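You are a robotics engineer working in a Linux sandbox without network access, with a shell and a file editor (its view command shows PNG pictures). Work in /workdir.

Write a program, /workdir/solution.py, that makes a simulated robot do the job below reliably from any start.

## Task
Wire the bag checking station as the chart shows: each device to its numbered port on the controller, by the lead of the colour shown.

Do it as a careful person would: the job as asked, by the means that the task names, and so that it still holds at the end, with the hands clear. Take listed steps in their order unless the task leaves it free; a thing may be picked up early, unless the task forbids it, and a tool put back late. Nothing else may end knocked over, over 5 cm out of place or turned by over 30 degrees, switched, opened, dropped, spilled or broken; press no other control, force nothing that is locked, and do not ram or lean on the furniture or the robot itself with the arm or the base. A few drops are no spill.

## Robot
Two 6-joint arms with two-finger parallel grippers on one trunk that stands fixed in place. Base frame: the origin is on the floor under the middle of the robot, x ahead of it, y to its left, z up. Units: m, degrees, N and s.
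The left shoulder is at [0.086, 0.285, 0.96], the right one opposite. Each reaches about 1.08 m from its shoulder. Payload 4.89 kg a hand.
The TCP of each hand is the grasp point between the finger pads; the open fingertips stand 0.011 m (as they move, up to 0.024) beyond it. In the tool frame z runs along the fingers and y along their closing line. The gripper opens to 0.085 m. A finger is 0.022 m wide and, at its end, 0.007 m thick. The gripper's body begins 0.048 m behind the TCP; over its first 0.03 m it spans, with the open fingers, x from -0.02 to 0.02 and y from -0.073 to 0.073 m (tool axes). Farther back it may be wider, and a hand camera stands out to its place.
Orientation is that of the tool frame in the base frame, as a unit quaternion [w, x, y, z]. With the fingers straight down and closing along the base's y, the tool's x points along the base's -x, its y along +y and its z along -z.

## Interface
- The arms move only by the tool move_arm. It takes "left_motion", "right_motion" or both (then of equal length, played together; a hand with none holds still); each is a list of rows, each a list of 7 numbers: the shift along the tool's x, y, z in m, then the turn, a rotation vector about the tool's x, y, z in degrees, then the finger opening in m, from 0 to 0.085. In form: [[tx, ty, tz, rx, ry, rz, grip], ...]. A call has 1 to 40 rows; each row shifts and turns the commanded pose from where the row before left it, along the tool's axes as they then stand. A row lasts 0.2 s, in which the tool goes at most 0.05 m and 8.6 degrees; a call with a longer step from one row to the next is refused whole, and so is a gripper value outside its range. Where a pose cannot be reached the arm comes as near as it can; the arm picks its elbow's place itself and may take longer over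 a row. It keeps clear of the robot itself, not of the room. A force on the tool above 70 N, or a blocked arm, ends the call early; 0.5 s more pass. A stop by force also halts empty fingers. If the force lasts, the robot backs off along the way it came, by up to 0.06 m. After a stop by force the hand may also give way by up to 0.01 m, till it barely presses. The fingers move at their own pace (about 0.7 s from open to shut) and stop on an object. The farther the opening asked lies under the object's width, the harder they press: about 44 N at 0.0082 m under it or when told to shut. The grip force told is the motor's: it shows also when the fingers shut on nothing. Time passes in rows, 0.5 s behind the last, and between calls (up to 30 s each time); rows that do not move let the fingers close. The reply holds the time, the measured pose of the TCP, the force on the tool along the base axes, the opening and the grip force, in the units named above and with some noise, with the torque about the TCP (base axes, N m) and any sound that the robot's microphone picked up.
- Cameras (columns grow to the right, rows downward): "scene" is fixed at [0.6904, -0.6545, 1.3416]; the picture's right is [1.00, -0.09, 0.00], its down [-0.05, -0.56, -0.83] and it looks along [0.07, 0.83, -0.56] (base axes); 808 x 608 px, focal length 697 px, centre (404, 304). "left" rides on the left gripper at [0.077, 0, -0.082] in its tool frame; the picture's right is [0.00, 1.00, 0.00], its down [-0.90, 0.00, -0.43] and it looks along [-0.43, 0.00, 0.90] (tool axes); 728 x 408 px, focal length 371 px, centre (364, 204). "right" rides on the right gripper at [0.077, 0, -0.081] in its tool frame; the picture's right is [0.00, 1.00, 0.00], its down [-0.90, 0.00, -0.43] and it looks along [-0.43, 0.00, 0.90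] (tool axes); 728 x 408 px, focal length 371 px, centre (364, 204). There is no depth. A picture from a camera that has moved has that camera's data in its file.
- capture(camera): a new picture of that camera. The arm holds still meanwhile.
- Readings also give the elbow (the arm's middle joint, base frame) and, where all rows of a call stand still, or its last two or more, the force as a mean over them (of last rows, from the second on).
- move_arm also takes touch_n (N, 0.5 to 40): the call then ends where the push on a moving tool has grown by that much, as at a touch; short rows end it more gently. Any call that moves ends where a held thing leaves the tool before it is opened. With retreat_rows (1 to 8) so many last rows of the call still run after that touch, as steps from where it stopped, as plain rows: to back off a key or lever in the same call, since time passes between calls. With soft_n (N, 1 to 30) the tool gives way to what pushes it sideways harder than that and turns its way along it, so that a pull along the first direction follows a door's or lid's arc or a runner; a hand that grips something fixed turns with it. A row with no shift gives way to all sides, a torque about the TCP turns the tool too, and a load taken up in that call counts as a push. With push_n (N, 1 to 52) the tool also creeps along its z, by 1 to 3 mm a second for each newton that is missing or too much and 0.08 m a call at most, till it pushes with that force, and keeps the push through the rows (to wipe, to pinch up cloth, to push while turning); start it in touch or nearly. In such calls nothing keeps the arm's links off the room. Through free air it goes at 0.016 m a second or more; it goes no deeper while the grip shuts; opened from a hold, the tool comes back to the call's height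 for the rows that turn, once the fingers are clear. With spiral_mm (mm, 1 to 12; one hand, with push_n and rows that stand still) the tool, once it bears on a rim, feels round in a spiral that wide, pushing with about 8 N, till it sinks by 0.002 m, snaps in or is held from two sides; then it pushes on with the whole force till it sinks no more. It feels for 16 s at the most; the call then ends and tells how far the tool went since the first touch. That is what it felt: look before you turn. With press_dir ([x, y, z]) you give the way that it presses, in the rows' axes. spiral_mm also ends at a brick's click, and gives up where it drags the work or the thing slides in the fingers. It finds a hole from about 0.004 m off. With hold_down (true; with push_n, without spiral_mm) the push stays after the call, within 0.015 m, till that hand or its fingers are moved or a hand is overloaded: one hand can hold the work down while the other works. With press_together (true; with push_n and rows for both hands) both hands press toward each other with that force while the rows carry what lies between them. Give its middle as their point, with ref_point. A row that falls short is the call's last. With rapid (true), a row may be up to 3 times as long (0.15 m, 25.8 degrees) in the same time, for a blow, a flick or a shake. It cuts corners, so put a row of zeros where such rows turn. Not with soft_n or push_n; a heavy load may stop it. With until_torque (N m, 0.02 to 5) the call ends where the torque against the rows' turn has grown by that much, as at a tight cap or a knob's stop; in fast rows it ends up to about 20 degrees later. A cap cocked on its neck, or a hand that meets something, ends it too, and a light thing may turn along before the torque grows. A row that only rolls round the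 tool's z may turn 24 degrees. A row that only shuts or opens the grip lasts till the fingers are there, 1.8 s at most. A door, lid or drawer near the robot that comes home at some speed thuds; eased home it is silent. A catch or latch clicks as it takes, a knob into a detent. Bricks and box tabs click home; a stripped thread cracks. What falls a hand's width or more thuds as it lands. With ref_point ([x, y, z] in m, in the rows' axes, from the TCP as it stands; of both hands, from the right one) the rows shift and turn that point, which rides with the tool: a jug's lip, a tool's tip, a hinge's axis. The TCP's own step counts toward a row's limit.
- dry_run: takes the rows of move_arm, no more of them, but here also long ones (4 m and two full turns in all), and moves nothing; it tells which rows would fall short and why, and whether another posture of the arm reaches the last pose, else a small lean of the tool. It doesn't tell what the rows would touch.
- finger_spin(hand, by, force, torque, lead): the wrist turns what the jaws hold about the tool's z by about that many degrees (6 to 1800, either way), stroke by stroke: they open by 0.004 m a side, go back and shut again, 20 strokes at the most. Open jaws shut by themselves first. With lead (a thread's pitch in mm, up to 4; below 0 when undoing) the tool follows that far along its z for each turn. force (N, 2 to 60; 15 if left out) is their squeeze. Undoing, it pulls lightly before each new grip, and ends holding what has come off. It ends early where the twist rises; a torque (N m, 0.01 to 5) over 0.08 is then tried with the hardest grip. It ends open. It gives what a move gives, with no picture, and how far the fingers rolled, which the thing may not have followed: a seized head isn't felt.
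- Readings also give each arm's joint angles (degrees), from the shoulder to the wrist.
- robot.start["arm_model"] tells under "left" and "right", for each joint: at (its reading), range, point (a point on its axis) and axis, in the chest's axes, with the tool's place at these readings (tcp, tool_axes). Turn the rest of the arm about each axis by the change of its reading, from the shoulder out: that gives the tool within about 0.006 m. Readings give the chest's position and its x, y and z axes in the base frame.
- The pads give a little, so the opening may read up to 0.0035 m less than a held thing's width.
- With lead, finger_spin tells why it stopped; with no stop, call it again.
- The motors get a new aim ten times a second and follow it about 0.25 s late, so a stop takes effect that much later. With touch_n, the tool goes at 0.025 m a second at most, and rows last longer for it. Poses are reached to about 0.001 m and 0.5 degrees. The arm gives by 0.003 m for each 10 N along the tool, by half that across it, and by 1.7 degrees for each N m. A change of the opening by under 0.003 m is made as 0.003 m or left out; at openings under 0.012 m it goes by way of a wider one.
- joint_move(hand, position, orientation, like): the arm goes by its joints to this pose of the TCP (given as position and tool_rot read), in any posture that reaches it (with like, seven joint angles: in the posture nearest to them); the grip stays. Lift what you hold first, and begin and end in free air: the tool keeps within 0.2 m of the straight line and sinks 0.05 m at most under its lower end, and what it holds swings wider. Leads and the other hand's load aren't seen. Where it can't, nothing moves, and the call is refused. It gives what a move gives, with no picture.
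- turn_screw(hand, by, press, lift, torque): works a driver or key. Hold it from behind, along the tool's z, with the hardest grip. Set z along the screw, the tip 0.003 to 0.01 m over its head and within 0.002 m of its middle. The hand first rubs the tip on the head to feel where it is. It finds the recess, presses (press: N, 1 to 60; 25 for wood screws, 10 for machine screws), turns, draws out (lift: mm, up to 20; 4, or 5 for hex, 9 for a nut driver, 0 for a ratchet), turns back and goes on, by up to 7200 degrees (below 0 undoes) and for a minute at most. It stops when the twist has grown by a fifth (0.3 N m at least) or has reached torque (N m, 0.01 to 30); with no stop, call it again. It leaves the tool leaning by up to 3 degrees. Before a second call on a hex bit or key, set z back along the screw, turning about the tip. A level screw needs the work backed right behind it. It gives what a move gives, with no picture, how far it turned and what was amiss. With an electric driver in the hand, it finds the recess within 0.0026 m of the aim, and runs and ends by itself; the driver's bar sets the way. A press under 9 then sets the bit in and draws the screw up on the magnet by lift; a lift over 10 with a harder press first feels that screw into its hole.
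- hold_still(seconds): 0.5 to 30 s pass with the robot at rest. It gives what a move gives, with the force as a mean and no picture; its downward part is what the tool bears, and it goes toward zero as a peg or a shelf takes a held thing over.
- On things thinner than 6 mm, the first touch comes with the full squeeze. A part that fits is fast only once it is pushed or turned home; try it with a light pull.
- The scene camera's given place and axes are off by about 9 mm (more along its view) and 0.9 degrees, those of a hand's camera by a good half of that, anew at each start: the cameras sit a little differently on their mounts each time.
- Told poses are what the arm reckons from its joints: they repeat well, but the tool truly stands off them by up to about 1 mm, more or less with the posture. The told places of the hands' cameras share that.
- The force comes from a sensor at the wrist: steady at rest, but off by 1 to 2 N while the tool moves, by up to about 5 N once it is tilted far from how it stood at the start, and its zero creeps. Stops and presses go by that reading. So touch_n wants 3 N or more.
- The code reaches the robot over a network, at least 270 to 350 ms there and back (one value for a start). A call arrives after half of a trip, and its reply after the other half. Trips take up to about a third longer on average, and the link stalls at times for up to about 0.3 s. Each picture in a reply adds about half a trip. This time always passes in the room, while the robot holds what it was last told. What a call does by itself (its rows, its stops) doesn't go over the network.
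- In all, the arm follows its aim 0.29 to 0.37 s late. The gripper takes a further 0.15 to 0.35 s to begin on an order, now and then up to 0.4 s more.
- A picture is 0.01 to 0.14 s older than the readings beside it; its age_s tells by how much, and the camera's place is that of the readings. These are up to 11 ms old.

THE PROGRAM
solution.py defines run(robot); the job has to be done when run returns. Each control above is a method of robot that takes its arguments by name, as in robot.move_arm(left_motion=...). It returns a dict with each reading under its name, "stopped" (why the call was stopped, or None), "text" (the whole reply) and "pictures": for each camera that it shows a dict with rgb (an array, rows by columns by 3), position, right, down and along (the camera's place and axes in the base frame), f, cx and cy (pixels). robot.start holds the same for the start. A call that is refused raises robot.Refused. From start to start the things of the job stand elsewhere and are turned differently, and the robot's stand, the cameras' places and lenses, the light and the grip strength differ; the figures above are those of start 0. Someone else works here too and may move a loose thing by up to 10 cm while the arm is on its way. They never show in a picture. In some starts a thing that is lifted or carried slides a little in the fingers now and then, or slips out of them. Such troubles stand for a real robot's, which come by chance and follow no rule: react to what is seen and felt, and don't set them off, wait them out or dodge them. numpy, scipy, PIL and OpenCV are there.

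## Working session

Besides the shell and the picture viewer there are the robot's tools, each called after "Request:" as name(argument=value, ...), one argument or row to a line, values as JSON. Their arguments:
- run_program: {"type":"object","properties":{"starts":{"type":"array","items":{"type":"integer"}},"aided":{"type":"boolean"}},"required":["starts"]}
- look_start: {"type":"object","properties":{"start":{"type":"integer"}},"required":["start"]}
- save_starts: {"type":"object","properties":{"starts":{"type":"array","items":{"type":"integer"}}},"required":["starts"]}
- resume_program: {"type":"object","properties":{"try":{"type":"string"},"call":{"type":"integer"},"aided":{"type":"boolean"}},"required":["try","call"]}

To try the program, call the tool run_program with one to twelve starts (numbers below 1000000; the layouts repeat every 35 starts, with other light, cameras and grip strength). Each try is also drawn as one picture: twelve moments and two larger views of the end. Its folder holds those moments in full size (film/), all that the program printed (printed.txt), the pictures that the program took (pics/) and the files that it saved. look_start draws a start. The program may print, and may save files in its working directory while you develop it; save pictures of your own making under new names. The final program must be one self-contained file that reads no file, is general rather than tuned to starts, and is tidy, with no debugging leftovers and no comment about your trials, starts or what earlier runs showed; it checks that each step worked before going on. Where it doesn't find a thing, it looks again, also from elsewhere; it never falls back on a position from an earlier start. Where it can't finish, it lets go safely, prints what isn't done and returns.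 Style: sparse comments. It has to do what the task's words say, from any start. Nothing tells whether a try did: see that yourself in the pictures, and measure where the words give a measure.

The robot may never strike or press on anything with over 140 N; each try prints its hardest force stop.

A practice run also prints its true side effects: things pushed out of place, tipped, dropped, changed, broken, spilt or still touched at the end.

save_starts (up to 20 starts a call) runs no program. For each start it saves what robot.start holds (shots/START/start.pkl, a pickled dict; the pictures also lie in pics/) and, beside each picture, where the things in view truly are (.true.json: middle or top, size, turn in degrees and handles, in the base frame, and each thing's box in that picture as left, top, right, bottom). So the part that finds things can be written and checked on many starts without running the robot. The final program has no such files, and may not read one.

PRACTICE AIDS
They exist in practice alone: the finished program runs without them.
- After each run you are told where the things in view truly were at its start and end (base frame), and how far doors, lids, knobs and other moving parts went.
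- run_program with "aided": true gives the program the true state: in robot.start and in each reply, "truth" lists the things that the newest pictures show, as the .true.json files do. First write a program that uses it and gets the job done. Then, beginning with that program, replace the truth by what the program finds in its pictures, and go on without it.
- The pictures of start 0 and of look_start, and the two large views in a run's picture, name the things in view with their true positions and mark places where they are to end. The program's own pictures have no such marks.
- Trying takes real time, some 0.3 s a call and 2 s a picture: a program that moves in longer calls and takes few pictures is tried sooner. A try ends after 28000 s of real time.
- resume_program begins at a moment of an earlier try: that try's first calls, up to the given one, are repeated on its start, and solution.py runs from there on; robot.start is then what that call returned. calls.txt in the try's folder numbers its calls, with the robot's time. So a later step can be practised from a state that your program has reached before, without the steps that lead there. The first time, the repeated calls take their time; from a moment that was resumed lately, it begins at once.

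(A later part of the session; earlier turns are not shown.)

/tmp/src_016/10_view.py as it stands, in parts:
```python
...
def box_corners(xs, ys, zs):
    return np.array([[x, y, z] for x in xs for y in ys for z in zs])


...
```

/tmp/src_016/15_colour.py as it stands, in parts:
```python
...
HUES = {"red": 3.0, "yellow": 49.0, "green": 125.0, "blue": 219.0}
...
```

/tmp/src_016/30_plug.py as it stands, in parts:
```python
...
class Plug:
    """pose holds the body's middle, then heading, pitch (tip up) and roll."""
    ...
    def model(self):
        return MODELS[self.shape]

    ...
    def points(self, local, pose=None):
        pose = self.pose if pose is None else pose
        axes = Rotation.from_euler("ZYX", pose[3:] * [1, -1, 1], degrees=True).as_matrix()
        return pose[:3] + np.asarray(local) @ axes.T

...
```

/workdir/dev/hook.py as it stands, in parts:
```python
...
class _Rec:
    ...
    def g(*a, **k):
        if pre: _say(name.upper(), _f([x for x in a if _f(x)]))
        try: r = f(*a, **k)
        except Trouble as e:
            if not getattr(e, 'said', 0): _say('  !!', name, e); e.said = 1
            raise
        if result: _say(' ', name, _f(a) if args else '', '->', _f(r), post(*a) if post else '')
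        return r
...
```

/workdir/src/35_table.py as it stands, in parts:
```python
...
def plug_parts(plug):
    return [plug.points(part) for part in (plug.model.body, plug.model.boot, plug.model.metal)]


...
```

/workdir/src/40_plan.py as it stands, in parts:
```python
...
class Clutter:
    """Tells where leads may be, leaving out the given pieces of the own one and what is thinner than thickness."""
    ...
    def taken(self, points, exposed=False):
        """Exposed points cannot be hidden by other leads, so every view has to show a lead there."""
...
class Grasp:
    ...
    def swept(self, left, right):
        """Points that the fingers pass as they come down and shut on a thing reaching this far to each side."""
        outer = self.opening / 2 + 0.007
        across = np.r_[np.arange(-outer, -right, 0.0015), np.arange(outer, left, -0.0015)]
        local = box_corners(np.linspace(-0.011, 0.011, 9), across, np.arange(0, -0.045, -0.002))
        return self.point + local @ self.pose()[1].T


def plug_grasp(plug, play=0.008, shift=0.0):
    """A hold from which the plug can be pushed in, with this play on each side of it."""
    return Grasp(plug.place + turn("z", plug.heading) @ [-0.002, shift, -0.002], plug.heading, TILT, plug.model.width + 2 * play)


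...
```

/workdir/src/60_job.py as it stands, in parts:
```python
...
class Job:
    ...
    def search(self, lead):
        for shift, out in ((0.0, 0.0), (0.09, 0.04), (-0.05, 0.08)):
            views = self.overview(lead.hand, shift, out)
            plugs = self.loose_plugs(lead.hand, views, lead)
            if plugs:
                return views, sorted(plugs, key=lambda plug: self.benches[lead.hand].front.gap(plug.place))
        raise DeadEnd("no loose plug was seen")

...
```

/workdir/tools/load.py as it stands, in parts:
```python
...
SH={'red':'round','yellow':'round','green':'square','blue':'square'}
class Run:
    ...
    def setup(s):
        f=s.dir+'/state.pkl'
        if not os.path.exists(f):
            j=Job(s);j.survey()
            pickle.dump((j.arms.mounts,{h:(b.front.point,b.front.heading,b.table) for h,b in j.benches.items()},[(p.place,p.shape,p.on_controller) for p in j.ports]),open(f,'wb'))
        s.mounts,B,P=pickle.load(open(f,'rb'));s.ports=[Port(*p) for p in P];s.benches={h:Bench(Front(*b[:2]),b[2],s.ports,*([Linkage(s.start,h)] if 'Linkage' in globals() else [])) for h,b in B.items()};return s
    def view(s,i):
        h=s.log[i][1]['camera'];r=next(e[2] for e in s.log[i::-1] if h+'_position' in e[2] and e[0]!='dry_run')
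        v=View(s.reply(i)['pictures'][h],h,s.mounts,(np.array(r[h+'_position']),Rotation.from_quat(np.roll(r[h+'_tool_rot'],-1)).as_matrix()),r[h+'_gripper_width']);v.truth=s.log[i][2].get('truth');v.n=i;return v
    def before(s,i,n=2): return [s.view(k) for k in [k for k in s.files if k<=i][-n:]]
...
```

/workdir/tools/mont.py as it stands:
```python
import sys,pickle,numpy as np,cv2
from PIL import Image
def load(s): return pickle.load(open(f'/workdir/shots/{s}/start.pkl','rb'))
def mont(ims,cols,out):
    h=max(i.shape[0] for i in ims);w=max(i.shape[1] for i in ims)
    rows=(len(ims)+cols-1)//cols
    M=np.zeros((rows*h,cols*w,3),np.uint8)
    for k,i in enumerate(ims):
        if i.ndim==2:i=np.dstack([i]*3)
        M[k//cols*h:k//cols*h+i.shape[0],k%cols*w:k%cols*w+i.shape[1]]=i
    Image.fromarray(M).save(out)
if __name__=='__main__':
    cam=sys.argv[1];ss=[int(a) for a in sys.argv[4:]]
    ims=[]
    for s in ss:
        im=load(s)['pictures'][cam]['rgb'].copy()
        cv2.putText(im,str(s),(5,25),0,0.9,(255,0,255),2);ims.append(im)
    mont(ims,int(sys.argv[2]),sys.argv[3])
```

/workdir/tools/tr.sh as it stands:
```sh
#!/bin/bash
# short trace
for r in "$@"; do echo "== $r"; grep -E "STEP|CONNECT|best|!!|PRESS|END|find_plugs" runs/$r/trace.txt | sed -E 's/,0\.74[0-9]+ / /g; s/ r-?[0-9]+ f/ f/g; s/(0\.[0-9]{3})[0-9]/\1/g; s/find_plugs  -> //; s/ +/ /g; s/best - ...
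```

Request:
run_program(
  starts=[74,89,101,102,76,85,97,70,84,94,92,99],
)

```text
start 74: the program ran to its end; ended at 1029 s after 544 calls; force stops 0; side effects: none; picture: runs/026_start74/film.png
truly, at the start (base frame, m): blue lead middle [0.703, 0.305, 0.743]; blue plug middle [0.668, 0.173, 0.747], turned 175.0 degrees; blue plug middle [0.715, 0.169, 0.747], turned 175.0 degrees; yellow lead middle [0.591, -0.116, 0.717]; yellow plug middle [0.634, 0.038, 0.747], turned 154.0 degrees; yellow plug middle [0.677, 0.013, 0.747], turned -33.0 degrees; red lead middle [0.823, 0.284, 0.743]; red plug middle [0.777, 0.126, 0.747], turned 172.0 degrees; red plug middle [0.824, 0.119, 0.747], turned 172.0 degrees; green lead middle [0.813, -0.136, 0.743]; green plug middle [0.778, -0.003, 0.747], turned 5.0 degrees; green plug middle [0.826, 0.001, 0.747], turned 5.0 degrees
truly, at the end (base frame, m): blue lead middle [0.742, 0.243, 0.758]; blue plug middle [0.872, 0.185, 0.778], turned -90.0 degrees; blue plug middle [0.871, 0.315, 0.778], turned -89.0 degrees; yellow lead middle [0.656, 0.06, 0.682]; yellow plug middle [0.595, 0.042, 0.437], turned 4.0 degrees; yellow plug middle [0.869, 0.134, 0.779], turned -84.0 degrees; red lead middle [0.74, 0.278, 0.754]; red plug middle [0.87, 0.086, 0.778], turned -92.0 degrees; red plug middle [0.87, 0.455, 0.778], turned -90.0 degrees; green lead middle [0.746, -0.002, 0.762]; green plug middle [0.872, 0.035, 0.778], turned -90.0 degrees; green plug middle [0.872, -0.094, 0.778], turned -91.0 degrees
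yellow lead: a move was stopped: stopped in row 9 (right hand): the force on the tool changed by as much as was asked; the commanded pose now lies on the row's line, as far along as the tool got
yellow lead: there is no room to take the plug
yellow lead: there is no room to take the plug
yellow lead: no loose plug was seen
yellow lead: no way to take a plug was found
yellow lead: a move was stopped: stopped in row 7 (right hand): the force on the tool changed by as much as was asked; the commanded pose now lies on the row's line, as far along as the tool got
yellow lead: no way to take a plug was found
yellow lead: no way to take a plug was found
Not done: the yellow lead

start 89: the program ran to its end; ended at 1297 s after 654 calls; force stops 1, the hardest at 83 N; side effects: none; picture: runs/026_start89/film.png
truly, at the start (base frame, m): blue lead middle [0.829, 0.317, 0.743]; blue plug middle [0.807, 0.182, 0.747], turned -179.0 degrees; blue plug middle [0.855, 0.182, 0.747], turned -179.0 degrees; yellow lead middle [0.708, -0.06, 0.743]; yellow plug middle [0.649, 0.105, 0.747], turned 17.0 degrees; yellow plug middle [0.695, 0.091, 0.747], turned 19.0 degrees; red lead middle [0.824, 0.461, 0.744]; red plug middle [0.79, 0.309, 0.747], turned 161.0 degrees; red plug middle [0.836, 0.293, 0.747], turned 161.0 degrees; green lead middle [0.775, -0.022, 0.743]; green plug middle [0.748, 0.112, 0.747], turned 2.0 degrees; green plug middle [0.8, 0.113, 0.747], turned -1.0 degrees
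truly, at the end (base frame, m): blue lead middle [0.74, 0.302, 0.76]; blue plug middle [0.871, 0.235, 0.778], turned -90.0 degrees; blue plug middle [0.871, 0.365, 0.778], turned -90.0 degrees; yellow lead middle [0.739, 0.0, 0.757]; yellow plug middle [0.871, 0.185, 0.778], turned -90.0 degrees; yellow plug middle [0.87, -0.185, 0.778], turned -90.0 degrees; red lead middle [0.762, 0.321, 0.764]; red plug middle [0.871, 0.505, 0.778], turned -90.0 degrees; red plug middle [0.871, 0.135, 0.778], turned -91.0 degrees; green lead middle [0.741, 0.016, 0.756]; green plug middle [0.872, 0.085, 0.777], turned -89.0 degrees; green plug middle [0.872, -0.045, 0.778], turned -90.0 degrees; cracked wheel middle [0.771, -0.59, 0.824], turned -90.0 degrees; new wheel middle [0.905, -0.365, 0.752], turned -90.0 degrees
blue lead: a plug is hemmed in, so another lead goes first
yellow lead: the fingers did not get the plug
yellow lead: there is no room to take the plug
yellow lead: there is no room to take the plug
yellow lead: there is no room to take the plug
yellow lead: there is no room to take the plug
yellow lead: there is no room to take the plug
yellow lead: there is no room to take the plug
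yellow lead: there is no room to take the plug
yellow lead: there is no room to take the plug
yellow lead: there is no room to take the plug
yellow lead: there is no room to take the plug
yellow lead: there is no room to take the plug
yellow lead: there is no room to take the plug
yellow lead: there is no room to take the plug
yellow lead: there is no room to take the plug

start 101: the program ran to its end; ended at 1414 s after 794 calls; force stops 0; side effects: none; picture: runs/026_start101/film.png
truly, at the start (base frame, m): blue lead middle [0.696, 0.3, 0.743]; blue plug middle [0.681, 0.164, 0.747], turned -176.0 degrees; blue plug middle [0.729, 0.167, 0.747], turned -176.0 degrees; yellow lead middle [0.704, -0.203, 0.744]; yellow plug middle [0.67, -0.045, 0.747], turned 4.0 degrees; yellow plug middle [0.697, -0.037, 0.747], turned 8.0 degrees; red lead middle [0.855, 0.295, 0.743]; red plug middle [0.8, 0.156, 0.747], turned 144.0 degrees; red plug middle [0.839, 0.128, 0.747], turned 144.0 degrees; green lead middle [0.737, -0.094, 0.743]; green plug middle [0.766, 0.04, 0.747], turned -22.0 degrees; green plug middle [0.81, 0.02, 0.747], turned -22.0 degrees
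truly, at the end (base frame, m): blue lead middle [0.742, 0.252, 0.755]; blue plug middle [0.872, 0.185, 0.778], turned -90.0 degrees; blue plug middle [0.871, 0.315, 0.778], turned -90.0 degrees; yellow lead middle [0.702, -0.304, 0.749]; yellow plug middle [0.676, -0.133, 0.747], turned -12.0 degrees; yellow plug middle [0.87, -0.235, 0.779], turned -90.0 degrees; red lead middle [0.765, 0.271, 0.762]; red plug middle [0.871, 0.455, 0.778], turned -89.0 degrees; red plug middle [0.871, 0.085, 0.777], turned -90.0 degrees; green lead middle [0.742, -0.032, 0.759]; green plug middle [0.872, 0.035, 0.778], turned -90.0 degrees; green plug middle [0.872, -0.095, 0.778], turned -90.0 degrees; new wheel middle [0.905, -0.415, 0.752], turned -90.0 degrees
yellow lead: the arm has no room for its way
yellow lead: the arm has no room for its way
yellow lead: a pose was not reached
yellow lead: a pose was not reached
yellow lead: there is no room to take the plug
yellow lead: there is no room to take the plug
yellow lead: a pose was not reached
yellow lead: a pose was not reached
yellow lead: a pose was not reached
yellow lead: a pose was not reached
yellow lead: a pose was not reached
red lead: a pose was not reached
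blue lead: a pose was not reached
blue lead: a pose was not reached
red lead: a pose was not reached
green lead: a pose was not reached
green lead: a pose was not reached
yellow lead: a pose was not reached
yellow lead: a pose was not reached
yellow lead: a pose was not reached
yellow lead: a pose was not reached
yellow lead: a pose was not reached
yellow lead: a pose was not reached
yellow lead: a pose was not reached
yellow lead: a pose was not reached
yellow lead: a pose was not reached
red lead: a pose was not reached
blue lead: a pose was not reached
blue lead: a pose was not reached
red lead: a pose was not reached
green lead: a pose was not reached
green lead: a pose was not reached
yellow lead: a pose was not reached
yellow lead: a pose was not reached
yellow lead: a pose was not reached
yellow lead: a pose was not reached
yellow lead: a pose was not reached
yellow lead: a pose was not reached
yellow lead: a pose was not reached
yellow lead: a pose was not reached
yellow lead: a pose was not reached
red lead: a pose was not reached
blue lead: a pose was not reached
blue lead: a pose was not reached
red lead: a pose was not reached
green lead: a pose was not reached
green lead: a pose was not reached
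yellow lead: a pose was not reached
yellow lead: a pose was not reached
yellow lead: a pose was not reached
yellow lead: a pose was not reached
yellow lead: a pose was not reached
yellow lead: a pose was not reached
yellow lead: a pose was not reached
yellow lead: a pose was not reached
yellow lead: a pose was not reached
red lead: a pose was not reached
blue lead: a pose was not reached
blue lead: a pose was not reached
red lead: a pose was not reached
green lead: a pose was not reached
green lead: a pose was not reached
yellow lead: a pose was not reached
Not done: the blue lead
Not done: the yellow lead
Not done: the red lead
Not done: the green lead

start 102: the program ran to its end; ended at 1668 s after 899 calls; force stops 0; side effects: none; picture: runs/026_start102/film.png
truly, at the start (base frame, m): blue lead middle [0.755, 0.34, 0.743]; blue plug middle [0.719, 0.208, 0.747], turned 175.0 degrees; blue plug middle [0.767, 0.203, 0.747], turned 175.0 degrees; yellow lead middle [0.714, -0.049, 0.743]; yellow plug middle [0.644, 0.101, 0.747], turned 17.0 degrees; yellow plug middle [0.69, 0.115, 0.747], turned 17.0 degrees; red lead middle [0.91, 0.344, 0.813]; red plug middle [0.816, 0.266, 0.748], turned 146.0 degrees; red plug middle [0.857, 0.237, 0.747], turned 145.0 degrees; green lead middle [0.849, -0.104, 0.743]; green plug middle [0.805, 0.022, 0.747], turned 16.0 degrees; green plug middle [0.851, 0.035, 0.747], turned 16.0 degrees
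truly, at the end (base frame, m): blue lead middle [0.741, 0.298, 0.76]; blue plug middle [0.873, 0.235, 0.778], turned -90.0 degrees; blue plug middle [0.872, 0.365, 0.778], turned -89.0 degrees; yellow lead middle [0.739, 0.0, 0.759]; yellow plug middle [0.87, 0.185, 0.779], turned -89.0 degrees; yellow plug middle [0.87, -0.185, 0.778], turned -90.0 degrees; red lead middle [0.653, 0.211, 0.684]; red plug middle [0.589, 0.217, 0.443], turned 171.0 degrees; red plug middle [0.871, 0.135, 0.778], turned -90.0 degrees; green lead middle [0.742, 0.019, 0.757]; green plug middle [0.872, 0.085, 0.778], turned -89.0 degrees; green plug middle [0.872, -0.045, 0.778], turned -90.0 degrees; cracked wheel middle [0.771, -0.59, 0.824], turned -90.0 degrees; new wheel middle [0.905, -0.365, 0.752], turned -90.0 degrees
red lead: there is no room to take the plug
red lead: there is no room to take the plug
blue lead: there is no room to take the plug
blue lead: there is no room to take the plug
red lead: no loose plug was seen
yellow lead: there is no room to take the plug
yellow lead: there is no room to take the plug
yellow lead: there is no room to take the plug
yellow lead: there is no room to take the plug
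yellow lead: there is no room to take the plug
red lead: no loose plug was seen
red lead: no loose plug was seen
yellow lead: there is no room to take the plug
yellow lead: there is no room to take the plug
yellow lead: there is no room to take the plug
yellow lead: there is no room to take the plug
yellow lead: there is no room to take the plug
red lead: no loose plug was seen
red lead: no way to take a plug was found
yellow lead: there is no room to take the plug
yellow lead: there is no room to take the plug
yellow lead: the plug did not stay in its port
yellow lead: there is no room to take the plug
yellow lead: there is no room to take the plug
red lead: no loose plug was seen
red lead: no loose plug was seen
red lead: no loose plug was seen
red lead: no loose plug was seen
Not done: the red lead

start 76: the program ran to its end; ended at 758 s after 368 calls; force stops 0; side effects: none; picture: runs/026_start76/film.png
truly, at the start (base frame, m): blue lead middle [0.776, 0.292, 0.743]; blue plug middle [0.696, 0.18, 0.747], turned 154.0 degrees; blue plug middle [0.739, 0.159, 0.747], turned 154.0 degrees; yellow lead middle [0.598, -0.078, 0.731]; yellow plug middle [0.656, 0.075, 0.747], turned -33.0 degrees; yellow plug middle [0.698, 0.049, 0.747], turned -32.0 degrees; red lead middle [0.86, 0.343, 0.743]; red plug middle [0.827, 0.202, 0.747], turned 144.0 degrees; red plug middle [0.866, 0.174, 0.747], turned 145.0 degrees; green lead middle [0.849, -0.176, 0.743]; green plug middle [0.816, -0.045, 0.747], turned 6.0 degrees; green plug middle [0.864, -0.039, 0.747], turned 6.0 degrees
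truly, at the end (base frame, m): blue lead middle [0.753, 0.273, 0.756]; blue plug middle [0.872, 0.185, 0.777], turned -90.0 degrees; blue plug middle [0.872, 0.315, 0.778], turned -90.0 degrees; yellow lead middle [0.74, -0.052, 0.76]; yellow plug middle [0.871, 0.135, 0.778], turned -89.0 degrees; yellow plug middle [0.87, -0.235, 0.779], turned -89.0 degrees; red lead middle [0.779, 0.275, 0.759]; red plug middle [0.87, 0.455, 0.778], turned -89.0 degrees; red plug middle [0.87, 0.086, 0.778], turned -92.0 degrees; green lead middle [0.742, -0.025, 0.757]; green plug middle [0.872, 0.035, 0.778], turned -90.0 degrees; green plug middle [0.873, -0.095, 0.778], turned -90.0 degrees
red lead: the fingers came down on something
red lead: the fingers came down on something
blue lead: a move was stopped: stopped in row 2 (left hand): the held thing left the tool; the commanded pose is now the measured one

start 85: the program ran to its end; ended at 948 s after 459 calls; force stops 0; side effects: none; picture: runs/026_start85/film.png
truly, at the start (base frame, m): blue lead middle [0.708, 0.307, 0.745]; blue plug middle [0.664, 0.188, 0.747], turned 179.0 degrees; blue plug middle [0.711, 0.161, 0.747], turned 176.0 degrees; yellow lead middle [0.753, -0.165, 0.743]; yellow plug middle [0.677, -0.018, 0.747], turned 18.0 degrees; yellow plug middle [0.72, -0.003, 0.747], turned 19.0 degrees; red lead middle [0.726, 0.376, 0.743]; red plug middle [0.792, 0.221, 0.747], turned -150.0 degrees; red plug middle [0.807, 0.24, 0.747], turned -159.0 degrees; green lead middle [0.768, -0.014, 0.744]; green plug middle [0.811, 0.122, 0.747], turned -27.0 degrees; green plug middle [0.85, 0.087, 0.747], turned -24.0 degrees
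truly, at the end (base frame, m): blue lead middle [0.759, 0.272, 0.757]; blue plug middle [0.872, 0.185, 0.778], turned -90.0 degrees; blue plug middle [0.872, 0.315, 0.778], turned -89.0 degrees; yellow lead middle [0.74, -0.051, 0.758]; yellow plug middle [0.87, 0.135, 0.779], turned -90.0 degrees; yellow plug middle [0.871, -0.235, 0.778], turned -90.0 degrees; red lead middle [0.779, 0.283, 0.759]; red plug middle [0.87, 0.086, 0.778], turned -92.0 degrees; red plug middle [0.87, 0.455, 0.778], turned -91.0 degrees; green lead middle [0.744, -0.024, 0.758]; green plug middle [0.872, -0.095, 0.778], turned 90.0 degrees; green plug middle [0.872, 0.035, 0.778], turned 90.0 degrees
green lead: there is no room to take the plug
green lead: there is no room to take the plug
green lead: the arm has no room for its way
yellow lead: the arm has no room for its way
yellow lead: the arm has no room for its way
yellow lead: a pose was not reached
yellow lead: a pose was not reached

start 97: the program ran to its end; ended at 732 s after 330 calls; force stops 0; side effects: none; picture: runs/026_start97/film.png
truly, at the start (base frame, m): blue lead middle [0.716, 0.302, 0.743]; blue plug middle [0.67, 0.173, 0.747], turned 170.0 degrees; blue plug middle [0.717, 0.165, 0.747], turned 170.0 degrees; yellow lead middle [0.608, -0.147, 0.738]; yellow plug middle [0.645, 0.015, 0.747], turned -23.0 degrees; yellow plug middle [0.689, -0.004, 0.747], turned -23.0 degrees; red lead middle [0.815, 0.342, 0.743]; red plug middle [0.817, 0.177, 0.747], turned -171.0 degrees; red plug middle [0.864, 0.185, 0.747], turned -171.0 degrees; green lead middle [0.849, -0.02, 0.743]; green plug middle [0.811, 0.11, 0.747], turned 10.0 degrees; green plug middle [0.859, 0.118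, 0.747], turned 10.0 degrees
truly, at the end (base frame, m): blue lead middle [0.741, 0.257, 0.758]; blue plug middle [0.871, 0.185, 0.778], turned -90.0 degrees; blue plug middle [0.872, 0.315, 0.778], turned -90.0 degrees; yellow lead middle [0.74, -0.051, 0.76]; yellow plug middle [0.869, 0.135, 0.778], turned -88.0 degrees; yellow plug middle [0.871, -0.234, 0.778], turned -93.0 degrees; red lead middle [0.741, 0.247, 0.757]; red plug middle [0.87, 0.085, 0.778], turned -89.0 degrees; red plug middle [0.87, 0.454, 0.778], turned -87.0 degrees; green lead middle [0.827, -0.121, 0.778]; green plug middle [0.872, 0.035, 0.778], turned -89.0 degrees; green plug middle [0.871, -0.098, 0.778], turned -82.0 degrees; cracked wheel middle [0.771, -0.64, 0.824], turned -90.0 degrees
green lead: a move was stopped: stopped in row 7 (right hand): the force on the tool changed by as much as was asked; the commanded pose now lies on the row's line, as far along as the tool got
blue lead: there is no room to take the plug

start 70: the program ran to its end; ended at 999 s after 517 calls; force stops 0; side effects: none; picture: runs/026_start70/film.png
truly, at the start (base frame, m): blue lead middle [0.76, 0.264, 0.743]; blue plug middle [0.68, 0.153, 0.747], turned 154.0 degrees; blue plug middle [0.723, 0.132, 0.747], turned 154.0 degrees; yellow lead middle [0.667, -0.148, 0.743]; yellow plug middle [0.681, 0.017, 0.747], turned -11.0 degrees; yellow plug middle [0.696, 0.01, 0.747], turned -3.0 degrees; red lead middle [0.846, 0.398, 0.743]; red plug middle [0.8, 0.25, 0.747], turned 155.0 degrees; red plug middle [0.843, 0.23, 0.747], turned 155.0 degrees; green lead middle [0.743, -0.09, 0.744]; green plug middle [0.823, 0.031, 0.747], turned -38.0 degrees;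 green plug middle [0.842, -0.011, 0.747], turned -34.0 degrees
truly, at the end (base frame, m): blue lead middle [0.784, 0.275, 0.757]; blue plug middle [0.873, 0.185, 0.778], turned -90.0 degrees; blue plug middle [0.872, 0.315, 0.778], turned -89.0 degrees; yellow lead middle [0.74, -0.042, 0.758]; yellow plug middle [0.87, 0.135, 0.778], turned -90.0 degrees; yellow plug middle [0.87, -0.235, 0.778], turned -92.0 degrees; red lead middle [0.795, 0.268, 0.759]; red plug middle [0.871, 0.085, 0.778], turned -91.0 degrees; red plug middle [0.87, 0.455, 0.778], turned -89.0 degrees; green lead middle [0.742, -0.041, 0.759]; green plug middle [0.872, 0.035, 0.778], turned -90.0 degrees; green plug middle [0.871, -0.094, 0.778], turned -93.0 degrees
green lead: there is no room to take the plug
green lead: there is no room to take the plug
green lead: no way to take a plug was found
green lead: a move was stopped: stopped in row 11 (right hand): the force on the tool changed by as much as was asked; the commanded pose now lies on the row's line, as far along as the tool got
green lead: no way to take a plug was found
green lead: no way to take a plug was found
green lead: no way to take a plug was found
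green lead: no way to take a plug was found
green lead: no way to take a plug was found
green lead: no way to take a plug was found

start 84: the program ran to its end; ended at 614 s after 295 calls; force stops 0; side effects: none; picture: runs/026_start84/film.png
truly, at the start (base frame, m): blue lead middle [0.74, 0.445, 0.743]; blue plug middle [0.661, 0.334, 0.747], turned 155.0 degrees; blue plug middle [0.704, 0.313, 0.747], turned 155.0 degrees; yellow lead middle [0.772, -0.046, 0.743]; yellow plug middle [0.68, 0.094, 0.747], turned 28.0 degrees; yellow plug middle [0.712, 0.102, 0.747], turned 25.0 degrees; red lead middle [0.83, 0.463, 0.743]; red plug middle [0.763, 0.312, 0.747], turned 164.0 degrees; red plug middle [0.81, 0.299, 0.747], turned 164.0 degrees; green lead middle [0.826, -0.031, 0.744]; green plug middle [0.818, 0.105, 0.747], turned -2.0 degrees; green plug middle [0.861, 0.102, 0.747], turned -7.0 degrees
truly, at the end (base frame, m): blue lead middle [0.748, 0.35, 0.761]; blue plug middle [0.872, 0.285, 0.778], turned -90.0 degrees; yellow lead middle [0.815, 0.05, 0.77]; yellow plug middle [0.871, 0.235, 0.778], turned -90.0 degrees; yellow plug middle [0.87, -0.135, 0.779], turned -90.0 degrees; red lead middle [0.789, 0.397, 0.761]; red plug middle [0.87, 0.185, 0.778], turned 90.0 degrees; green lead middle [0.741, 0.07, 0.759]; green plug middle [0.872, 0.135, 0.778], turned -89.0 degrees; green plug middle [0.872, 0.005, 0.778], turned -89.0 degrees; cracked wheel middle [0.771, -0.54, 0.824], turned -90.0 degrees; new wheel middle [0.905, -0.315, 0.752], turned -90.0 degrees

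start 94: the program ran to its end; ended at 550 s after 272 calls; force stops 0; side effects: none; picture: runs/026_start94/film.png
truly, at the start (base frame, m): blue lead middle [0.635, 0.313, 0.743]; blue plug middle [0.645, 0.177, 0.747], turned -171.0 degrees; blue plug middle [0.69, 0.188, 0.747], turned -161.0 degrees; yellow lead middle [0.586, -0.078, 0.712]; yellow plug middle [0.628, 0.075, 0.747], turned 157.0 degrees; yellow plug middle [0.671, 0.05, 0.747], turned -33.0 degrees; red lead middle [0.732, 0.318, 0.743]; red plug middle [0.77, 0.158, 0.747], turned -157.0 degrees; red plug middle [0.816, 0.175, 0.747], turned -157.0 degrees; green lead middle [0.839, -0.06, 0.743]; green plug middle [0.77, 0.049, 0.747], turned 35.0 degrees; green plug middle [0.809, 0.077, 0.747], turned 35.0 degrees
truly, at the end (base frame, m): blue lead middle [0.741, 0.252, 0.76]; blue plug middle [0.871, 0.185, 0.778], turned -90.0 degrees; blue plug middle [0.872, 0.315, 0.778], turned -90.0 degrees; yellow lead middle [0.741, -0.052, 0.759]; yellow plug middle [0.871, 0.135, 0.778], turned -90.0 degrees; yellow plug middle [0.87, -0.235, 0.779], turned -82.0 degrees; red lead middle [0.74, 0.27, 0.755]; red plug middle [0.87, 0.085, 0.778], turned -91.0 degrees; red plug middle [0.87, 0.455, 0.778], turned -89.0 degrees; green lead middle [0.753, -0.038, 0.76]; green plug middle [0.872, -0.095, 0.778], turned -90.0 degrees; green plug middle [0.872, 0.035, 0.778], turned -90.0 degrees

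start 92: the program ran to its end; ended at 543 s after 252 calls; force stops 0; side effects: none; picture: runs/026_start92/film.png
truly, at the start (base frame, m): blue lead middle [0.673, 0.271, 0.743]; blue plug middle [0.655, 0.136, 0.747], turned -177.0 degrees; blue plug middle [0.703, 0.138, 0.747], turned -177.0 degrees; yellow lead middle [0.654, -0.119, 0.744]; yellow plug middle [0.633, 0.044, 0.747], turned 0.0 degrees; yellow plug middle [0.678, 0.044, 0.747], turned -5.0 degrees; red lead middle [0.857, 0.33, 0.743]; red plug middle [0.819, 0.181, 0.747], turned 157.0 degrees; red plug middle [0.863, 0.162, 0.747], turned 157.0 degrees; green lead middle [0.71, -0.115, 0.743]; green plug middle [0.768, 0.007, 0.747], turned -33.0 degrees; green plug middle [0.807, -0.017, 0.747], turned -35.0 degrees; new wheel middle [0.905, -0.415, 0.752], turned -90.0 degrees
truly, at the end (base frame, m): blue lead middle [0.74, 0.253, 0.761]; blue plug middle [0.872, 0.185, 0.778], turned -90.0 degrees; blue plug middle [0.871, 0.315, 0.778], turned -90.0 degrees; yellow lead middle [0.739, -0.05, 0.76]; yellow plug middle [0.87, 0.135, 0.779], turned -89.0 degrees; yellow plug middle [0.871, -0.235, 0.778], turned -90.0 degrees; red lead middle [0.741, 0.265, 0.755]; red plug middle [0.87, 0.085, 0.778], turned -91.0 degrees; red plug middle [0.871, 0.455, 0.778], turned -90.0 degrees; green lead middle [0.741, -0.031, 0.759]; green plug middle [0.872, 0.035, 0.778], turned -90.0 degrees; green plug middle [0.872, -0.095, 0.778], turned -90.0 degrees

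start 99: the program ran to its end; ended at 895 s after 461 calls; force stops 0; side effects: none; picture: runs/026_start99/film.png
truly, at the start (base frame, m): blue lead middle [0.746, 0.319, 0.743]; blue plug middle [0.67, 0.205, 0.747], turned 156.0 degrees; blue plug middle [0.714, 0.186, 0.747], turned 156.0 degrees; yellow lead middle [0.752, -0.107, 0.743]; yellow plug middle [0.675, 0.044, 0.747], turned 26.0 degrees; yellow plug middle [0.719, 0.047, 0.747], turned 13.0 degrees; red lead middle [0.84, 0.395, 0.744]; red plug middle [0.821, 0.238, 0.747], turned 171.0 degrees; red plug middle [0.868, 0.231, 0.747], turned 171.0 degrees; green lead middle [0.807, -0.147, 0.744]; green plug middle [0.792, -0.015, 0.747], turned -7.0 degrees; green plug middle [0.829, -0.01, 0.747], turned 2.0 degrees
truly, at the end (base frame, m): blue lead middle [0.742, 0.259, 0.758]; blue plug middle [0.872, 0.185, 0.778], turned -90.0 degrees; blue plug middle [0.872, 0.315, 0.778], turned -90.0 degrees; yellow lead middle [0.75, -0.066, 0.761]; yellow plug middle [0.554, -0.027, 0.689], turned -85.0 degrees; yellow plug middle [0.87, -0.235, 0.779], turned -90.0 degrees; red lead middle [0.737, 0.262, 0.758]; red plug middle [0.871, 0.085, 0.778], turned -91.0 degrees; red plug middle [0.871, 0.455, 0.778], turned -89.0 degrees; green lead middle [0.742, -0.032, 0.759]; green plug middle [0.872, 0.035, 0.778], turned -90.0 degrees; green plug middle [0.872, -0.095, 0.778], turned -90.0 degrees
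yellow lead: no way to take a plug was found
yellow lead: no way to take a plug was found
yellow lead: no way to take a plug was found
yellow lead: no way to take a plug was found
yellow lead: no way to take a plug was found
Not done: the yellow lead
```

```bash
cd /workdir; tools/tr.sh 026_start89 | sed -n 6,200p | cut -c1-130
```

```text
 50 b(0.854,0.183 h-90 p2 f0.90) b(0.806,0.183 h-90 p1 f0.90) 
 50 None 
 50 !! step a plug is hemmed in, so another lead goes first
 57 g(0.747,0.111 h92 p1 f0.94) g(0.799,0.112 h90 p1 f0.92) 
 57 CONNECT right g(0.799,0.112 h90 p1 f0.92) P(-0.044,0.778)
 77 g(0.753,0.035 h85 p2 f0.94) 
 77 CONNECT right g(0.753,0.035 h85 p2 f0.94) P(0.084,0.776)
 99 r(0.790,0.307 h-110 p4 f0.91) r(0.836,0.292 h-110 p-0 f0.90) 
 99 L(G(0.835,0.290 h70 t45 w0.023 c219) swing12 draw0 -> r(0.731,0.307 h-97 p0 f0.00)) 
113 r(0.731,0.304 h-122 p1 f0.95) r(0.790,0.307 h-110 p4 f0.91) 
113 L(G(0.793,0.315 h70 t0 w0.023 c47) swing2 draw0 -> r(0.745,0.247 h-108 p0 f0.00)) 
127 r(0.696,0.249 h-127 p-1 f0.95) r(0.745,0.248 h-112 p1 f0.94) 
127 CONNECT left r(0.745,0.248 h-112 p1 f0.94) P(0.504,0.776)
147 r(0.690,0.335 h-114 p-1 f0.94) 
147 CONNECT left r(0.690,0.335 h-114 p-1 f0.94) P(0.134,0.776)
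167 b(0.854,0.183 h-91 p2 f0.91) b(0.806,0.183 h-89 p-0 f0.91) 
167 D(s0.210 G(0.846,0.408 h-42 t30 w0.016 c0) swing30 draw0.09 -> b(0.805,0.258 h-57 p0 f0.00)) 
181 b(0.809,0.264 h-59 p-2 f0.92) b(0.773,0.242 h-59 p-1 f0.83) 
181 CONNECT left b(0.809,0.264 h-59 p-2 f0.92) P(0.364,0.776)
201 b(0.766,0.255 h-48 p-1 f0.67) 
201 L(G(0.772,0.249 h-48 t0 w0.025 c151) swing11 draw0 -> b(0.811,0.255 h-37 p0 f0.00)) 
215 b(0.812,0.254 h-36 p-2 f0.90) 
215 CONNECT left b(0.812,0.254 h-36 p-2 f0.90) P(0.234,0.776)
236 y(0.695,0.093 h107 p1 f0.97) y(0.649,0.105 h106 p-3 f0.96) 
236 CONNECT right y(0.695,0.093 h107 p1 f0.97) P(-0.184,0.778)
256 y(0.661,0.017 h78 p-1 f0.82) 
256 L(G(0.661,0.015 h78 t45 w0.023 c490) swing-1 draw0 -> y(0.676,0.107 h77 p0 f0.00)) 
261 !! lift the fingers did not get the plug
269 y(0.736,0.062,0.752 h61 p4 f0.94) 
269 L(G(0.740,0.069 h61 t0 w0.023 c141) swing-25 draw0 -> y(0.781,0.032,0.752 h36 p0 f0.00)) 
283 y(0.780,0.031 h38 p-1 f0.95) 
283 CONNECT left y(0.780,0.031 h38 p-1 f0.95) P(0.184,0.776)
286 !! pick there is no room to take the plug
294 y(0.780,0.032 h38 p-2 f0.96) 
294 CONNECT left y(0.780,0.032 h38 p-2 f0.96) P(0.184,0.776)
297 !! pick there is no room to take the plug
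305 y(0.780,0.031 h38 p-2 f0.92) 
305 L(G(0.780,0.032 h38 t0 w0.023 c6) swing-7 draw0 -> y(0.795,0.016 h31 p0 f0.00)) 
319 y(0.795,0.017 h31 p-2 f0.94) 
319 CONNECT left y(0.795,0.017 h31 p-2 f0.94) P(0.184,0.776)
322 !! pick there is no room to take the plug
330 y(0.795,0.017 h31 p-2 f0.95) 
330 CONNECT left y(0.795,0.017 h31 p-2 f0.95) P(0.184,0.776)
333 !! pick there is no room to take the plug
360 y(0.795,0.017 h31 p-3 f0.96) 
360 L(G(0.795,0.018 h31 t0 w0.023 c5) swing6 draw0 -> y(0.810,0.032 h36 p0 f0.00)) 
374 y(0.810,0.033 h35 p-3 f0.94) 
374 CONNECT left y(0.810,0.033 h35 p-3 f0.94) P(0.184,0.776)
377 !! pick there is no room to take the plug
385 y(0.810,0.032 h35 p-3 f0.94) 
385 CONNECT left y(0.810,0.032 h35 p-3 f0.94) P(0.184,0.776)
388 !! pick there is no room to take the plug
396 y(0.810,0.033 h35 p-3 f0.94) 
396 D(s0.020 G(0.776,0.006 h35 t0 w0.016 c0) swing0 draw0.03 -> y(0.786,0.014 h36 p0 f0.00)) 
410 y(0.787,0.016 h37 p-1 f0.95) 
410 D(s0.020 G(0.753,-0.011 h36 t0 w0.016 c0) swing-45 draw0.03 -> y(0.757,0.019 h-8 p0 f0.00)) 
424 y(0.740,0.079 h39 p-2 f0.79) 
424 L(G(0.751,0.088 h39 t15 w0.023 c255) swing16 draw0 -> y(0.740,0.124 h55 p0 f0.00)) 
438 y(0.741,0.127 h57 p-2 f0.95) 
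438 CONNECT left y(0.741,0.127 h57 p-2 f0.95) P(0.184,0.776)
441 !! pick there is no room to take the plug
449 y(0.741,0.127 h57 p-2 f0.92) 
449 CONNECT left y(0.741,0.127 h57 p-2 f0.92) P(0.184,0.776)
452 !! pick there is no room to take the plug
477 y(0.741,0.127 h57 p-3 f0.95) 
477 L(G(0.741,0.127 h57 t0 w0.023 c9) swing11 draw0 -> y(0.726,0.142 h68 p0 f0.00)) 
491 y(0.726,0.142 h68 p-3 f0.92) 
491 CONNECT left y(0.726,0.142 h68 p-3 f0.92) P(0.184,0.776)
494 !! pick there is no room to take the plug
502 y(0.726,0.142 h68 p-3 f0.90) 
502 CONNECT left y(0.726,0.142 h68 p-3 f0.90) P(0.184,0.776)
505 !! pick there is no room to take the plug
513 y(0.726,0.142 h68 p-4 f0.95) 
513 L(G(0.727,0.143 h68 t0 w0.023 c11) swing9 draw0 -> y(0.711,0.157 h77 p0 f0.00)) 
527 y(0.711,0.159 h77 p-4 f0.96) 
527 CONNECT left y(0.711,0.159 h77 p-4 f0.96) P(0.184,0.776)
530 !! pick there is no room to take the plug
538 y(0.711,0.159 h77 p-4 f0.94) 
538 CONNECT left y(0.711,0.159 h77 p-4 f0.94) P(0.184,0.776)
541 !! pick there is no room to take the plug
549 y(0.710,0.159 h77 p-3 f0.96) 
549 L(G(0.711,0.159 h77 t0 w0.023 c13) swing7 draw0 -> y(0.695,0.174 h84 p0 f0.00)) 
563 y(0.695,0.174 h84 p-3 f0.96) 
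563 CONNECT left y(0.695,0.174 h84 p-3 f0.96) P(0.184,0.776)
566 !! pick there is no room to take the plug
591 y(0.695,0.174 h84 p-3 f0.94) 
591 CONNECT left y(0.695,0.174 h84 p-3 f0.94) P(0.184,0.776)
594 !! pick there is no room to take the plug
602 y(0.695,0.174 h84 p-3 f0.92) 
602 L(G(0.695,0.175 h84 t0 w0.023 c14) swing6 draw0 -> y(0.680,0.189 h89 p0 f0.00)) 
616 y(0.680,0.190 h89 p-4 f0.93) 
616 CONNECT left y(0.680,0.190 h89 p-4 f0.93) P(0.184,0.776)
654 END t 1297.1 cpu 50.4
```

```bash
cd /workdir; cat tools/show.py; python tools/show.py 026_start89:256,260,261,262,269,286 ; grep -n "83\|stopped" runs/026_start89/calls.txt | head -0; python - <<'E'
exec(open('/workdir/tools/load.py').read())
R=Run('026_start89')
for i,(n,k,r) in enumerate(R.log):
    if 255<i<268: print(i,n,{a:b for a,b in k.items() if 'motion' not in a},r.get('right_position'),r.get('right_wrist_force'),r.get('right_gripper_width'),(r.get('stopped') or '')[:100])
for i,(n,k,r) in enumerate(R.log):
    if r.get('stopped') and 'as was asked' not in r['stopped']: print(i,r['stopped'])
E
```

```text
exec(open('/workdir/tools/load.py').read())
ims=[]
for a in sys.argv[1:]:
    run,ks=a.split(':');R=Run(run).setup()
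    for k in ks.split(','):
        v=R.before(int(k),1)[0];ims.append(label(v.rgb,f'{run[-2:]}:{v.n}'))
mont(ims,2,'/workdir/view/a.png')
256 capture {'camera': 'right'} None None None 
257 move_arm {} [0.6501, -0.0309, 0.8011] [-1.3, 0.6, 0.5] 0.0405 
258 capture {'camera': 'right'} None None None 
259 move_arm {} [0.6534, -0.0164, 0.7849] [-0.9, 1.4, -0.1] 0.0232 
260 move_arm {'touch_n': 3.5} [0.6563, -0.0011, 0.769] [-0.6, 0.5, 1.0] 0.0232 
261 move_arm {} [0.6618, 0.0022, 0.7836] [-1.0, 1.2, -0.1] 0.0 stopped in row 1 (right hand): the force on the tool passed its limit at 83 N (the readings are from
262 move_arm {} [0.6622, 0.0018, 0.7837] [-1.0, 1.6, -0.8] 0.012 
263 move_arm {} [0.6533, -0.0342, 0.9099] [-1.1, 0.8, -0.5] 0.012 
264 move_arm {} [0.7337, 0.068, 0.9306] [0.7, -0.9, -0.9] 0.0853 
265 capture {'camera': 'right'} None None None 
266 move_arm {} [0.7242, -0.0324, 1.0706] [0.3, -0.1, -0.8] 0.0853 
267 capture {'camera': 'right'} None None None 
261 stopped in row 1 (right hand): the force on the tool passed its limit at 83 N (the readings are from after the stop); the commanded pose is now the measured one
```

View /workdir/view/a.png

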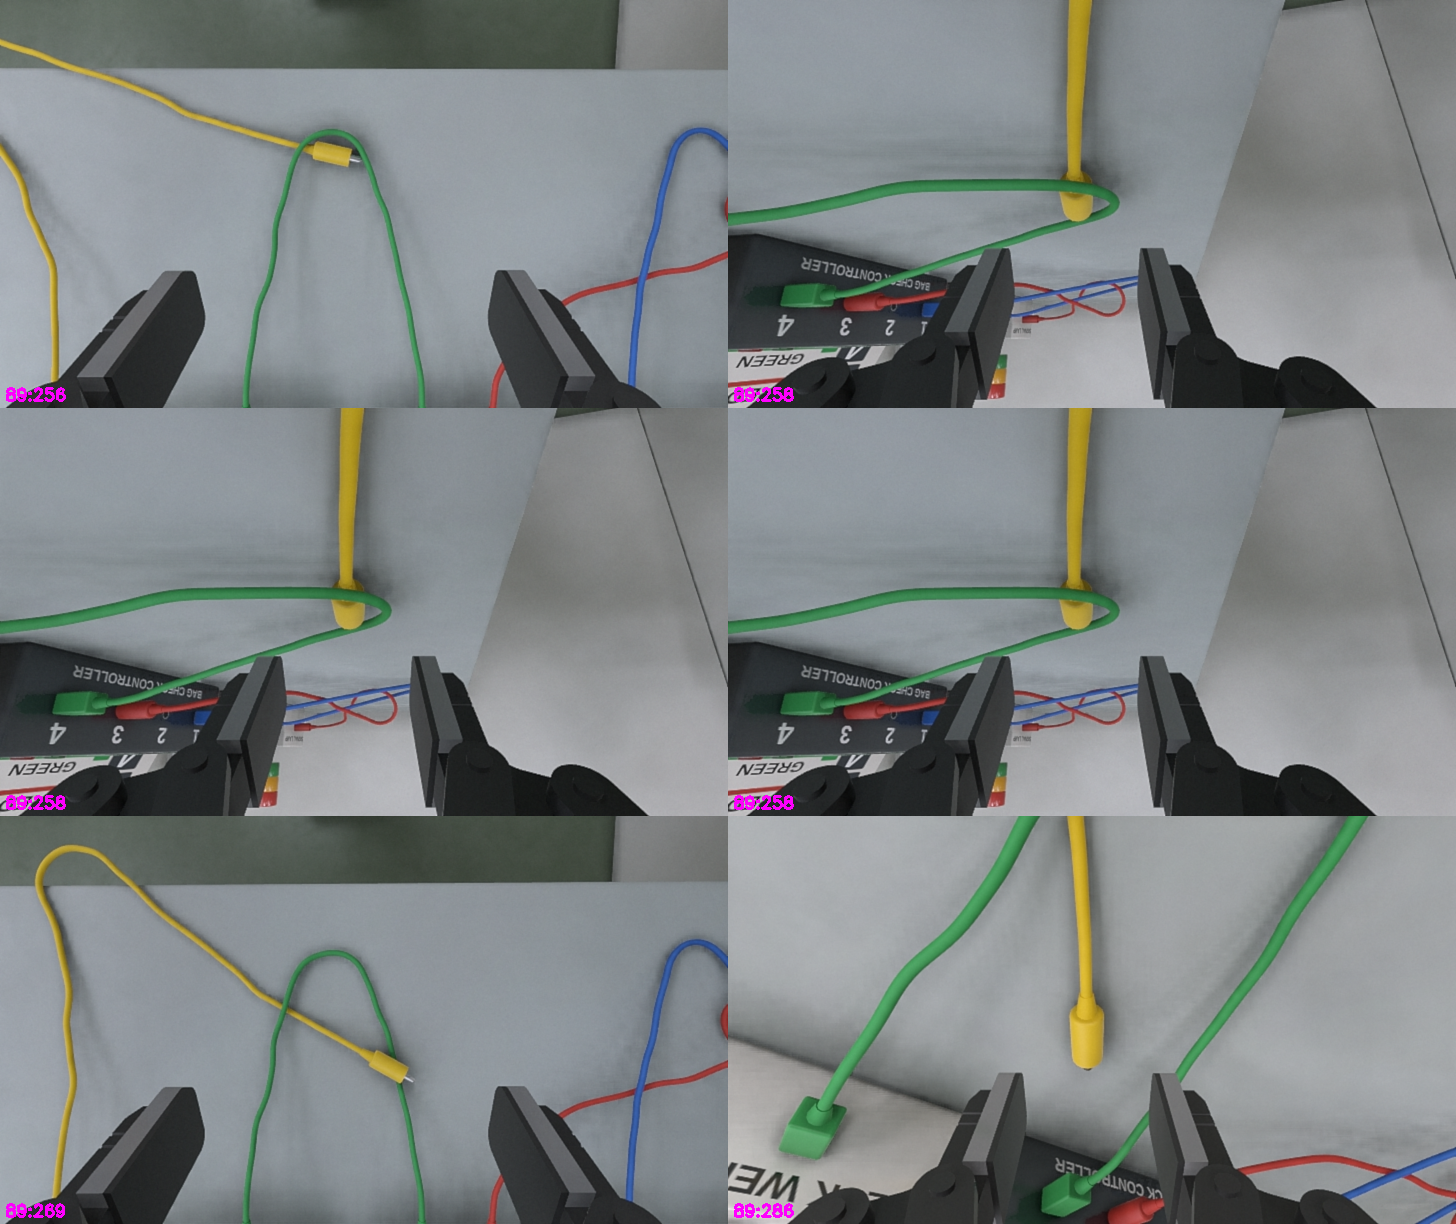

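```bash
cd /workdir; cat > tools/t_room.py <<'E'
# breakdown of crowding at each pick
exec(open('/workdir/tools/load.py').read())
import re
for run in sys.argv[1:]:
    R=Run(run).setup();L=open(R.dir+'/trace.txt').read().split('\n');seen=set()
    for i,l in enumerate(L):
        if 'CONNECT' in l and 'look_again' in L[i+1] and '!!' not in L[i+1]:
            n0=int(l.split()[0]);n=int(L[i+1].split()[0]);m=re.search(r'(\w)\(([-.\d]+),([-.\d]+),([-.\d]+) h(\S+) p(\S+) r(\S+)',L[i+1])
            col={c[0]:c for c in HUES}[m[1]];p=Plug(col,SH[col],np.array([*map(float,m.groups()[1:])]));key=tuple(np.round(p.place,2))
            if key in seen: continue
            seen.add(key);vs=R.before(n0,3)+[R.view(n)];half=p.model.width/2;out=[]
            for V in (vs[:3],vs,vs[3:]):
                c=Clutter(V,p.place,col,plug_parts(p)[:2]);g=plug_grasp(p,.004)
                over=box_corners(np.arange(-0.012,0.027,0.002),(-0.002,0.002),(0.006,0.009,0.012));under=box_corners(np.arange(-0.013,0.01,0.001),(-half-0.001,-half,half,half+0.001),(-0.005,-0.003))
                out.append([int(c.taken(g.swept(half+.002,half+.002)).sum()),int(c.taken(p.points(under)).sum()),int(c.taken(p.points(over),True).sum())])
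            if max(map(sum,out[:2]))>8: print(run,n,col,vs[0].hand,vs[3].hand,out,'NONE' if 'None' in L[i+2] else '')
E
python tools/t_room.py 026_start{89,74,101,102,76,85,97,70,84,94,92,99}
```

```text
026_start89 286 yellow right left [[36, 57, 0], [0, 57, 0], [1, 0, 0]] NONE
026_start89 322 yellow right left [[37, 77, 0], [0, 77, 0], [0, 0, 0]] NONE
026_start89 377 yellow right left [[9, 17, 0], [0, 17, 0], [0, 0, 0]] NONE
026_start89 441 yellow right left [[14, 50, 0], [0, 49, 0], [0, 0, 0]] NONE
026_start89 494 yellow right left [[8, 39, 0], [0, 39, 0], [0, 0, 0]] NONE
026_start89 530 yellow right left [[48, 38, 0], [0, 38, 0], [0, 0, 0]] NONE
026_start89 566 yellow right left [[42, 34, 3], [0, 34, 0], [0, 0, 0]] NONE
026_start74 337 yellow right left [[0, 36, 6], [0, 36, 0], [0, 0, 0]] NONE
026_start101 260 red left left [[0, 0, 0], [9, 0, 0], [143, 0, 1]] 
026_start101 433 yellow right left [[114, 80, 0], [0, 79, 0], [35, 0, 0]] NONE
026_start102 164 red left left [[0, 0, 0], [0, 29, 0], [829, 36, 16]] NONE
026_start102 218 blue left left [[14, 0, 7], [80, 0, 0], [94, 0, 0]] NONE
026_start102 331 yellow right left [[16, 34, 0], [0, 33, 0], [383, 0, 32]] NONE
026_start102 367 yellow right left [[18, 34, 0], [0, 34, 0], [107, 0, 0]] NONE
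026_start102 403 yellow right left [[27, 46, 0], [0, 44, 0], [0, 0, 0]] NONE
026_start102 490 yellow right left [[19, 30, 0], [0, 27, 0], [80, 0, 0]] NONE
026_start102 526 yellow right left [[18, 20, 0], [0, 19, 0], [0, 0, 0]] NONE
026_start102 612 yellow right left [[31, 30, 0], [0, 29, 0], [0, 0, 0]] NONE
026_start102 650 yellow right left [[24, 14, 0], [0, 14, 0], [0, 0, 0]] 
026_start102 691 yellow right left [[0, 22, 8], [0, 22, 0], [40, 0, 0]] NONE
026_start85 65 green right right [[4, 0, 0], [401, 0, 0], [733, 0, 2]] NONE
026_start85 184 red left left [[2, 0, 0], [24, 0, 0], [129, 0, 0]] 
026_start85 423 yellow right left [[15, 14, 0], [0, 14, 0], [140, 0, 2]] 
026_start97 208 blue left left [[24, 0, 0], [28, 0, 0], [328, 0, 0]] NONE
026_start97 295 yellow right left [[46, 34, 0], [0, 34, 0], [0, 0, 0]] 
026_start70 65 green right right [[0, 0, 0], [67, 0, 0], [225, 0, 0]] NONE
026_start70 321 yellow right right [[31, 0, 0], [31, 0, 0], [500, 0, 0]] 
026_start70 347 yellow right left [[0, 9, 0], [0, 9, 0], [0, 0, 0]] 
026_start84 257 yellow right left [[0, 0, 10], [0, 0, 0], [0, 0, 0]] 
026_start94 211 yellow right left [[32, 0, 0], [0, 0, 0], [0, 0, 0]] 
026_start92 151 blue left left [[0, 0, 0], [22, 0, 0], [179, 0, 0]] 
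026_start92 216 yellow right left [[40, 0, 0], [0, 0, 0], [0, 0, 0]] 
026_start99 65 green right right [[15, 0, 0], [12, 0, 0], [283, 0, 0]] 
026_start99 190 blue left left [[0, 0, 12], [17, 0, 1], [220, 0, 1]] 
```

```bash
cd /workdir; tools/tr.sh 026_start74 | grep -v "^ 4[0-9] " | cut -c1-130 | awk '$1>150' | head -50; python tools/t_steps.py 026_start74:150
```

```text
== 026_start74
160 b(0.667,0.173 h-95 p10 f0.88) b(0.715,0.169 h-95 p-4 f0.67) 
160 L(G(0.714,0.156 h-95 t15 w0.025 c170) swing-5 draw0 -> b(0.700,0.124 h-99 p0 f0.00)) 
174 b(0.665,0.171 h-90 p13 f0.86) b(0.700,0.125 h-102 p4 f0.83) 
174 CONNECT left b(0.700,0.125 h-102 p4 f0.83) P(0.313,0.777)
194 b(0.664,0.172 h-79 p2 f0.89) 
194 CONNECT left b(0.664,0.172 h-79 p2 f0.89) P(0.183,0.777)
215 y(0.619,0.047 h68 p0 f0.93) y(0.681,0.003 h57 p-1 f0.87) 
215 L(G(0.677,-0.004 h57 t0 w0.023 c154) swing12 draw0 -> y(0.681,0.078 h69 p0 f0.00)) 
229 y(0.709,0.057 h50 p-5 f0.92) 
229 CONNECT left y(0.709,0.057 h50 p-5 f0.92) P(0.133,0.777)
252 y(0.888,0.154 h1 p0 f0.54) 
252 D(s0.140 G(0.743,0.094 h30 t0 w0.016 c0) swing-30 draw0.07 -> y(0.819,0.163 h-9 p0 f0.00)) 
258 !! drag a move was stopped: stopped in row 9 (right hand): the force on the tool changed by as much as was asked; the commande
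272 PRESS_HOME left b(0.870,0.183,0.777 h0 p0 f0.00) P(0.183,0.777)
320 y(0.776,0.208 h65 p-14 f0.85) 
320 L(G(0.779,0.214 h65 t15 w0.023 c27) swing-36 draw0 -> y(0.776,0.238 h30 p0 f0.00)) 
334 y(0.770,0.230 h61 p-9 f0.89) 
334 CONNECT left y(0.770,0.230 h61 p-9 f0.89) P(0.133,0.777)
337 !! pick there is no room to take the plug
345 y(0.771,0.230 h61 p-9 f0.91) 
345 CONNECT left y(0.771,0.230 h61 p-9 f0.91) P(0.133,0.777)
348 !! pick there is no room to take the plug
356 y(0.770,0.230 h61 p-9 f0.89) 
356 L(G(0.774,0.236 h61 t30 w0.023 c40) swing-1 draw0 -> y(0.785,0.245 h60 p0 f0.00)) 
370 y(0.777,0.229 h61 p-11 f0.89) 
370 L(G(0.781,0.235 h61 t45 w0.023 c55) swing-42 draw0 -> y(0.792,0.244 h19 p0 f0.00)) 
384 y(0.783,0.235 h55 p-9 f0.88) 
384 CONNECT left y(0.783,0.235 h55 p-9 f0.88) P(0.133,0.777)
406 
412 
418 
418 !! step no loose plug was seen
444 
450 
456 y(0.821,-0.571 h196 p5 f0.23) 
456 None 
456 !! step no way to take a plug was found
482 y(0.888,0.154 h0 p1 f0.52) 
482 D(s0.180 G(0.707,0.081 h44 t0 w0.016 c0) swing0 draw0.03 -> y(0.861,0.142 h22 p0 f0.00)) 
488 !! drag a move was stopped: stopped in row 7 (right hand): the force on the tool changed by as much as was asked; the commande
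498 y(0.887,0.153 h1 p2 f0.55) 
498 None 
498 !! step no way to take a plug was found
522 y(0.888,0.153 h0 p3 f0.57) 
522 None 
522 !! step no way to take a plug was found
544 END t 1029.3 cpu 31.9
```

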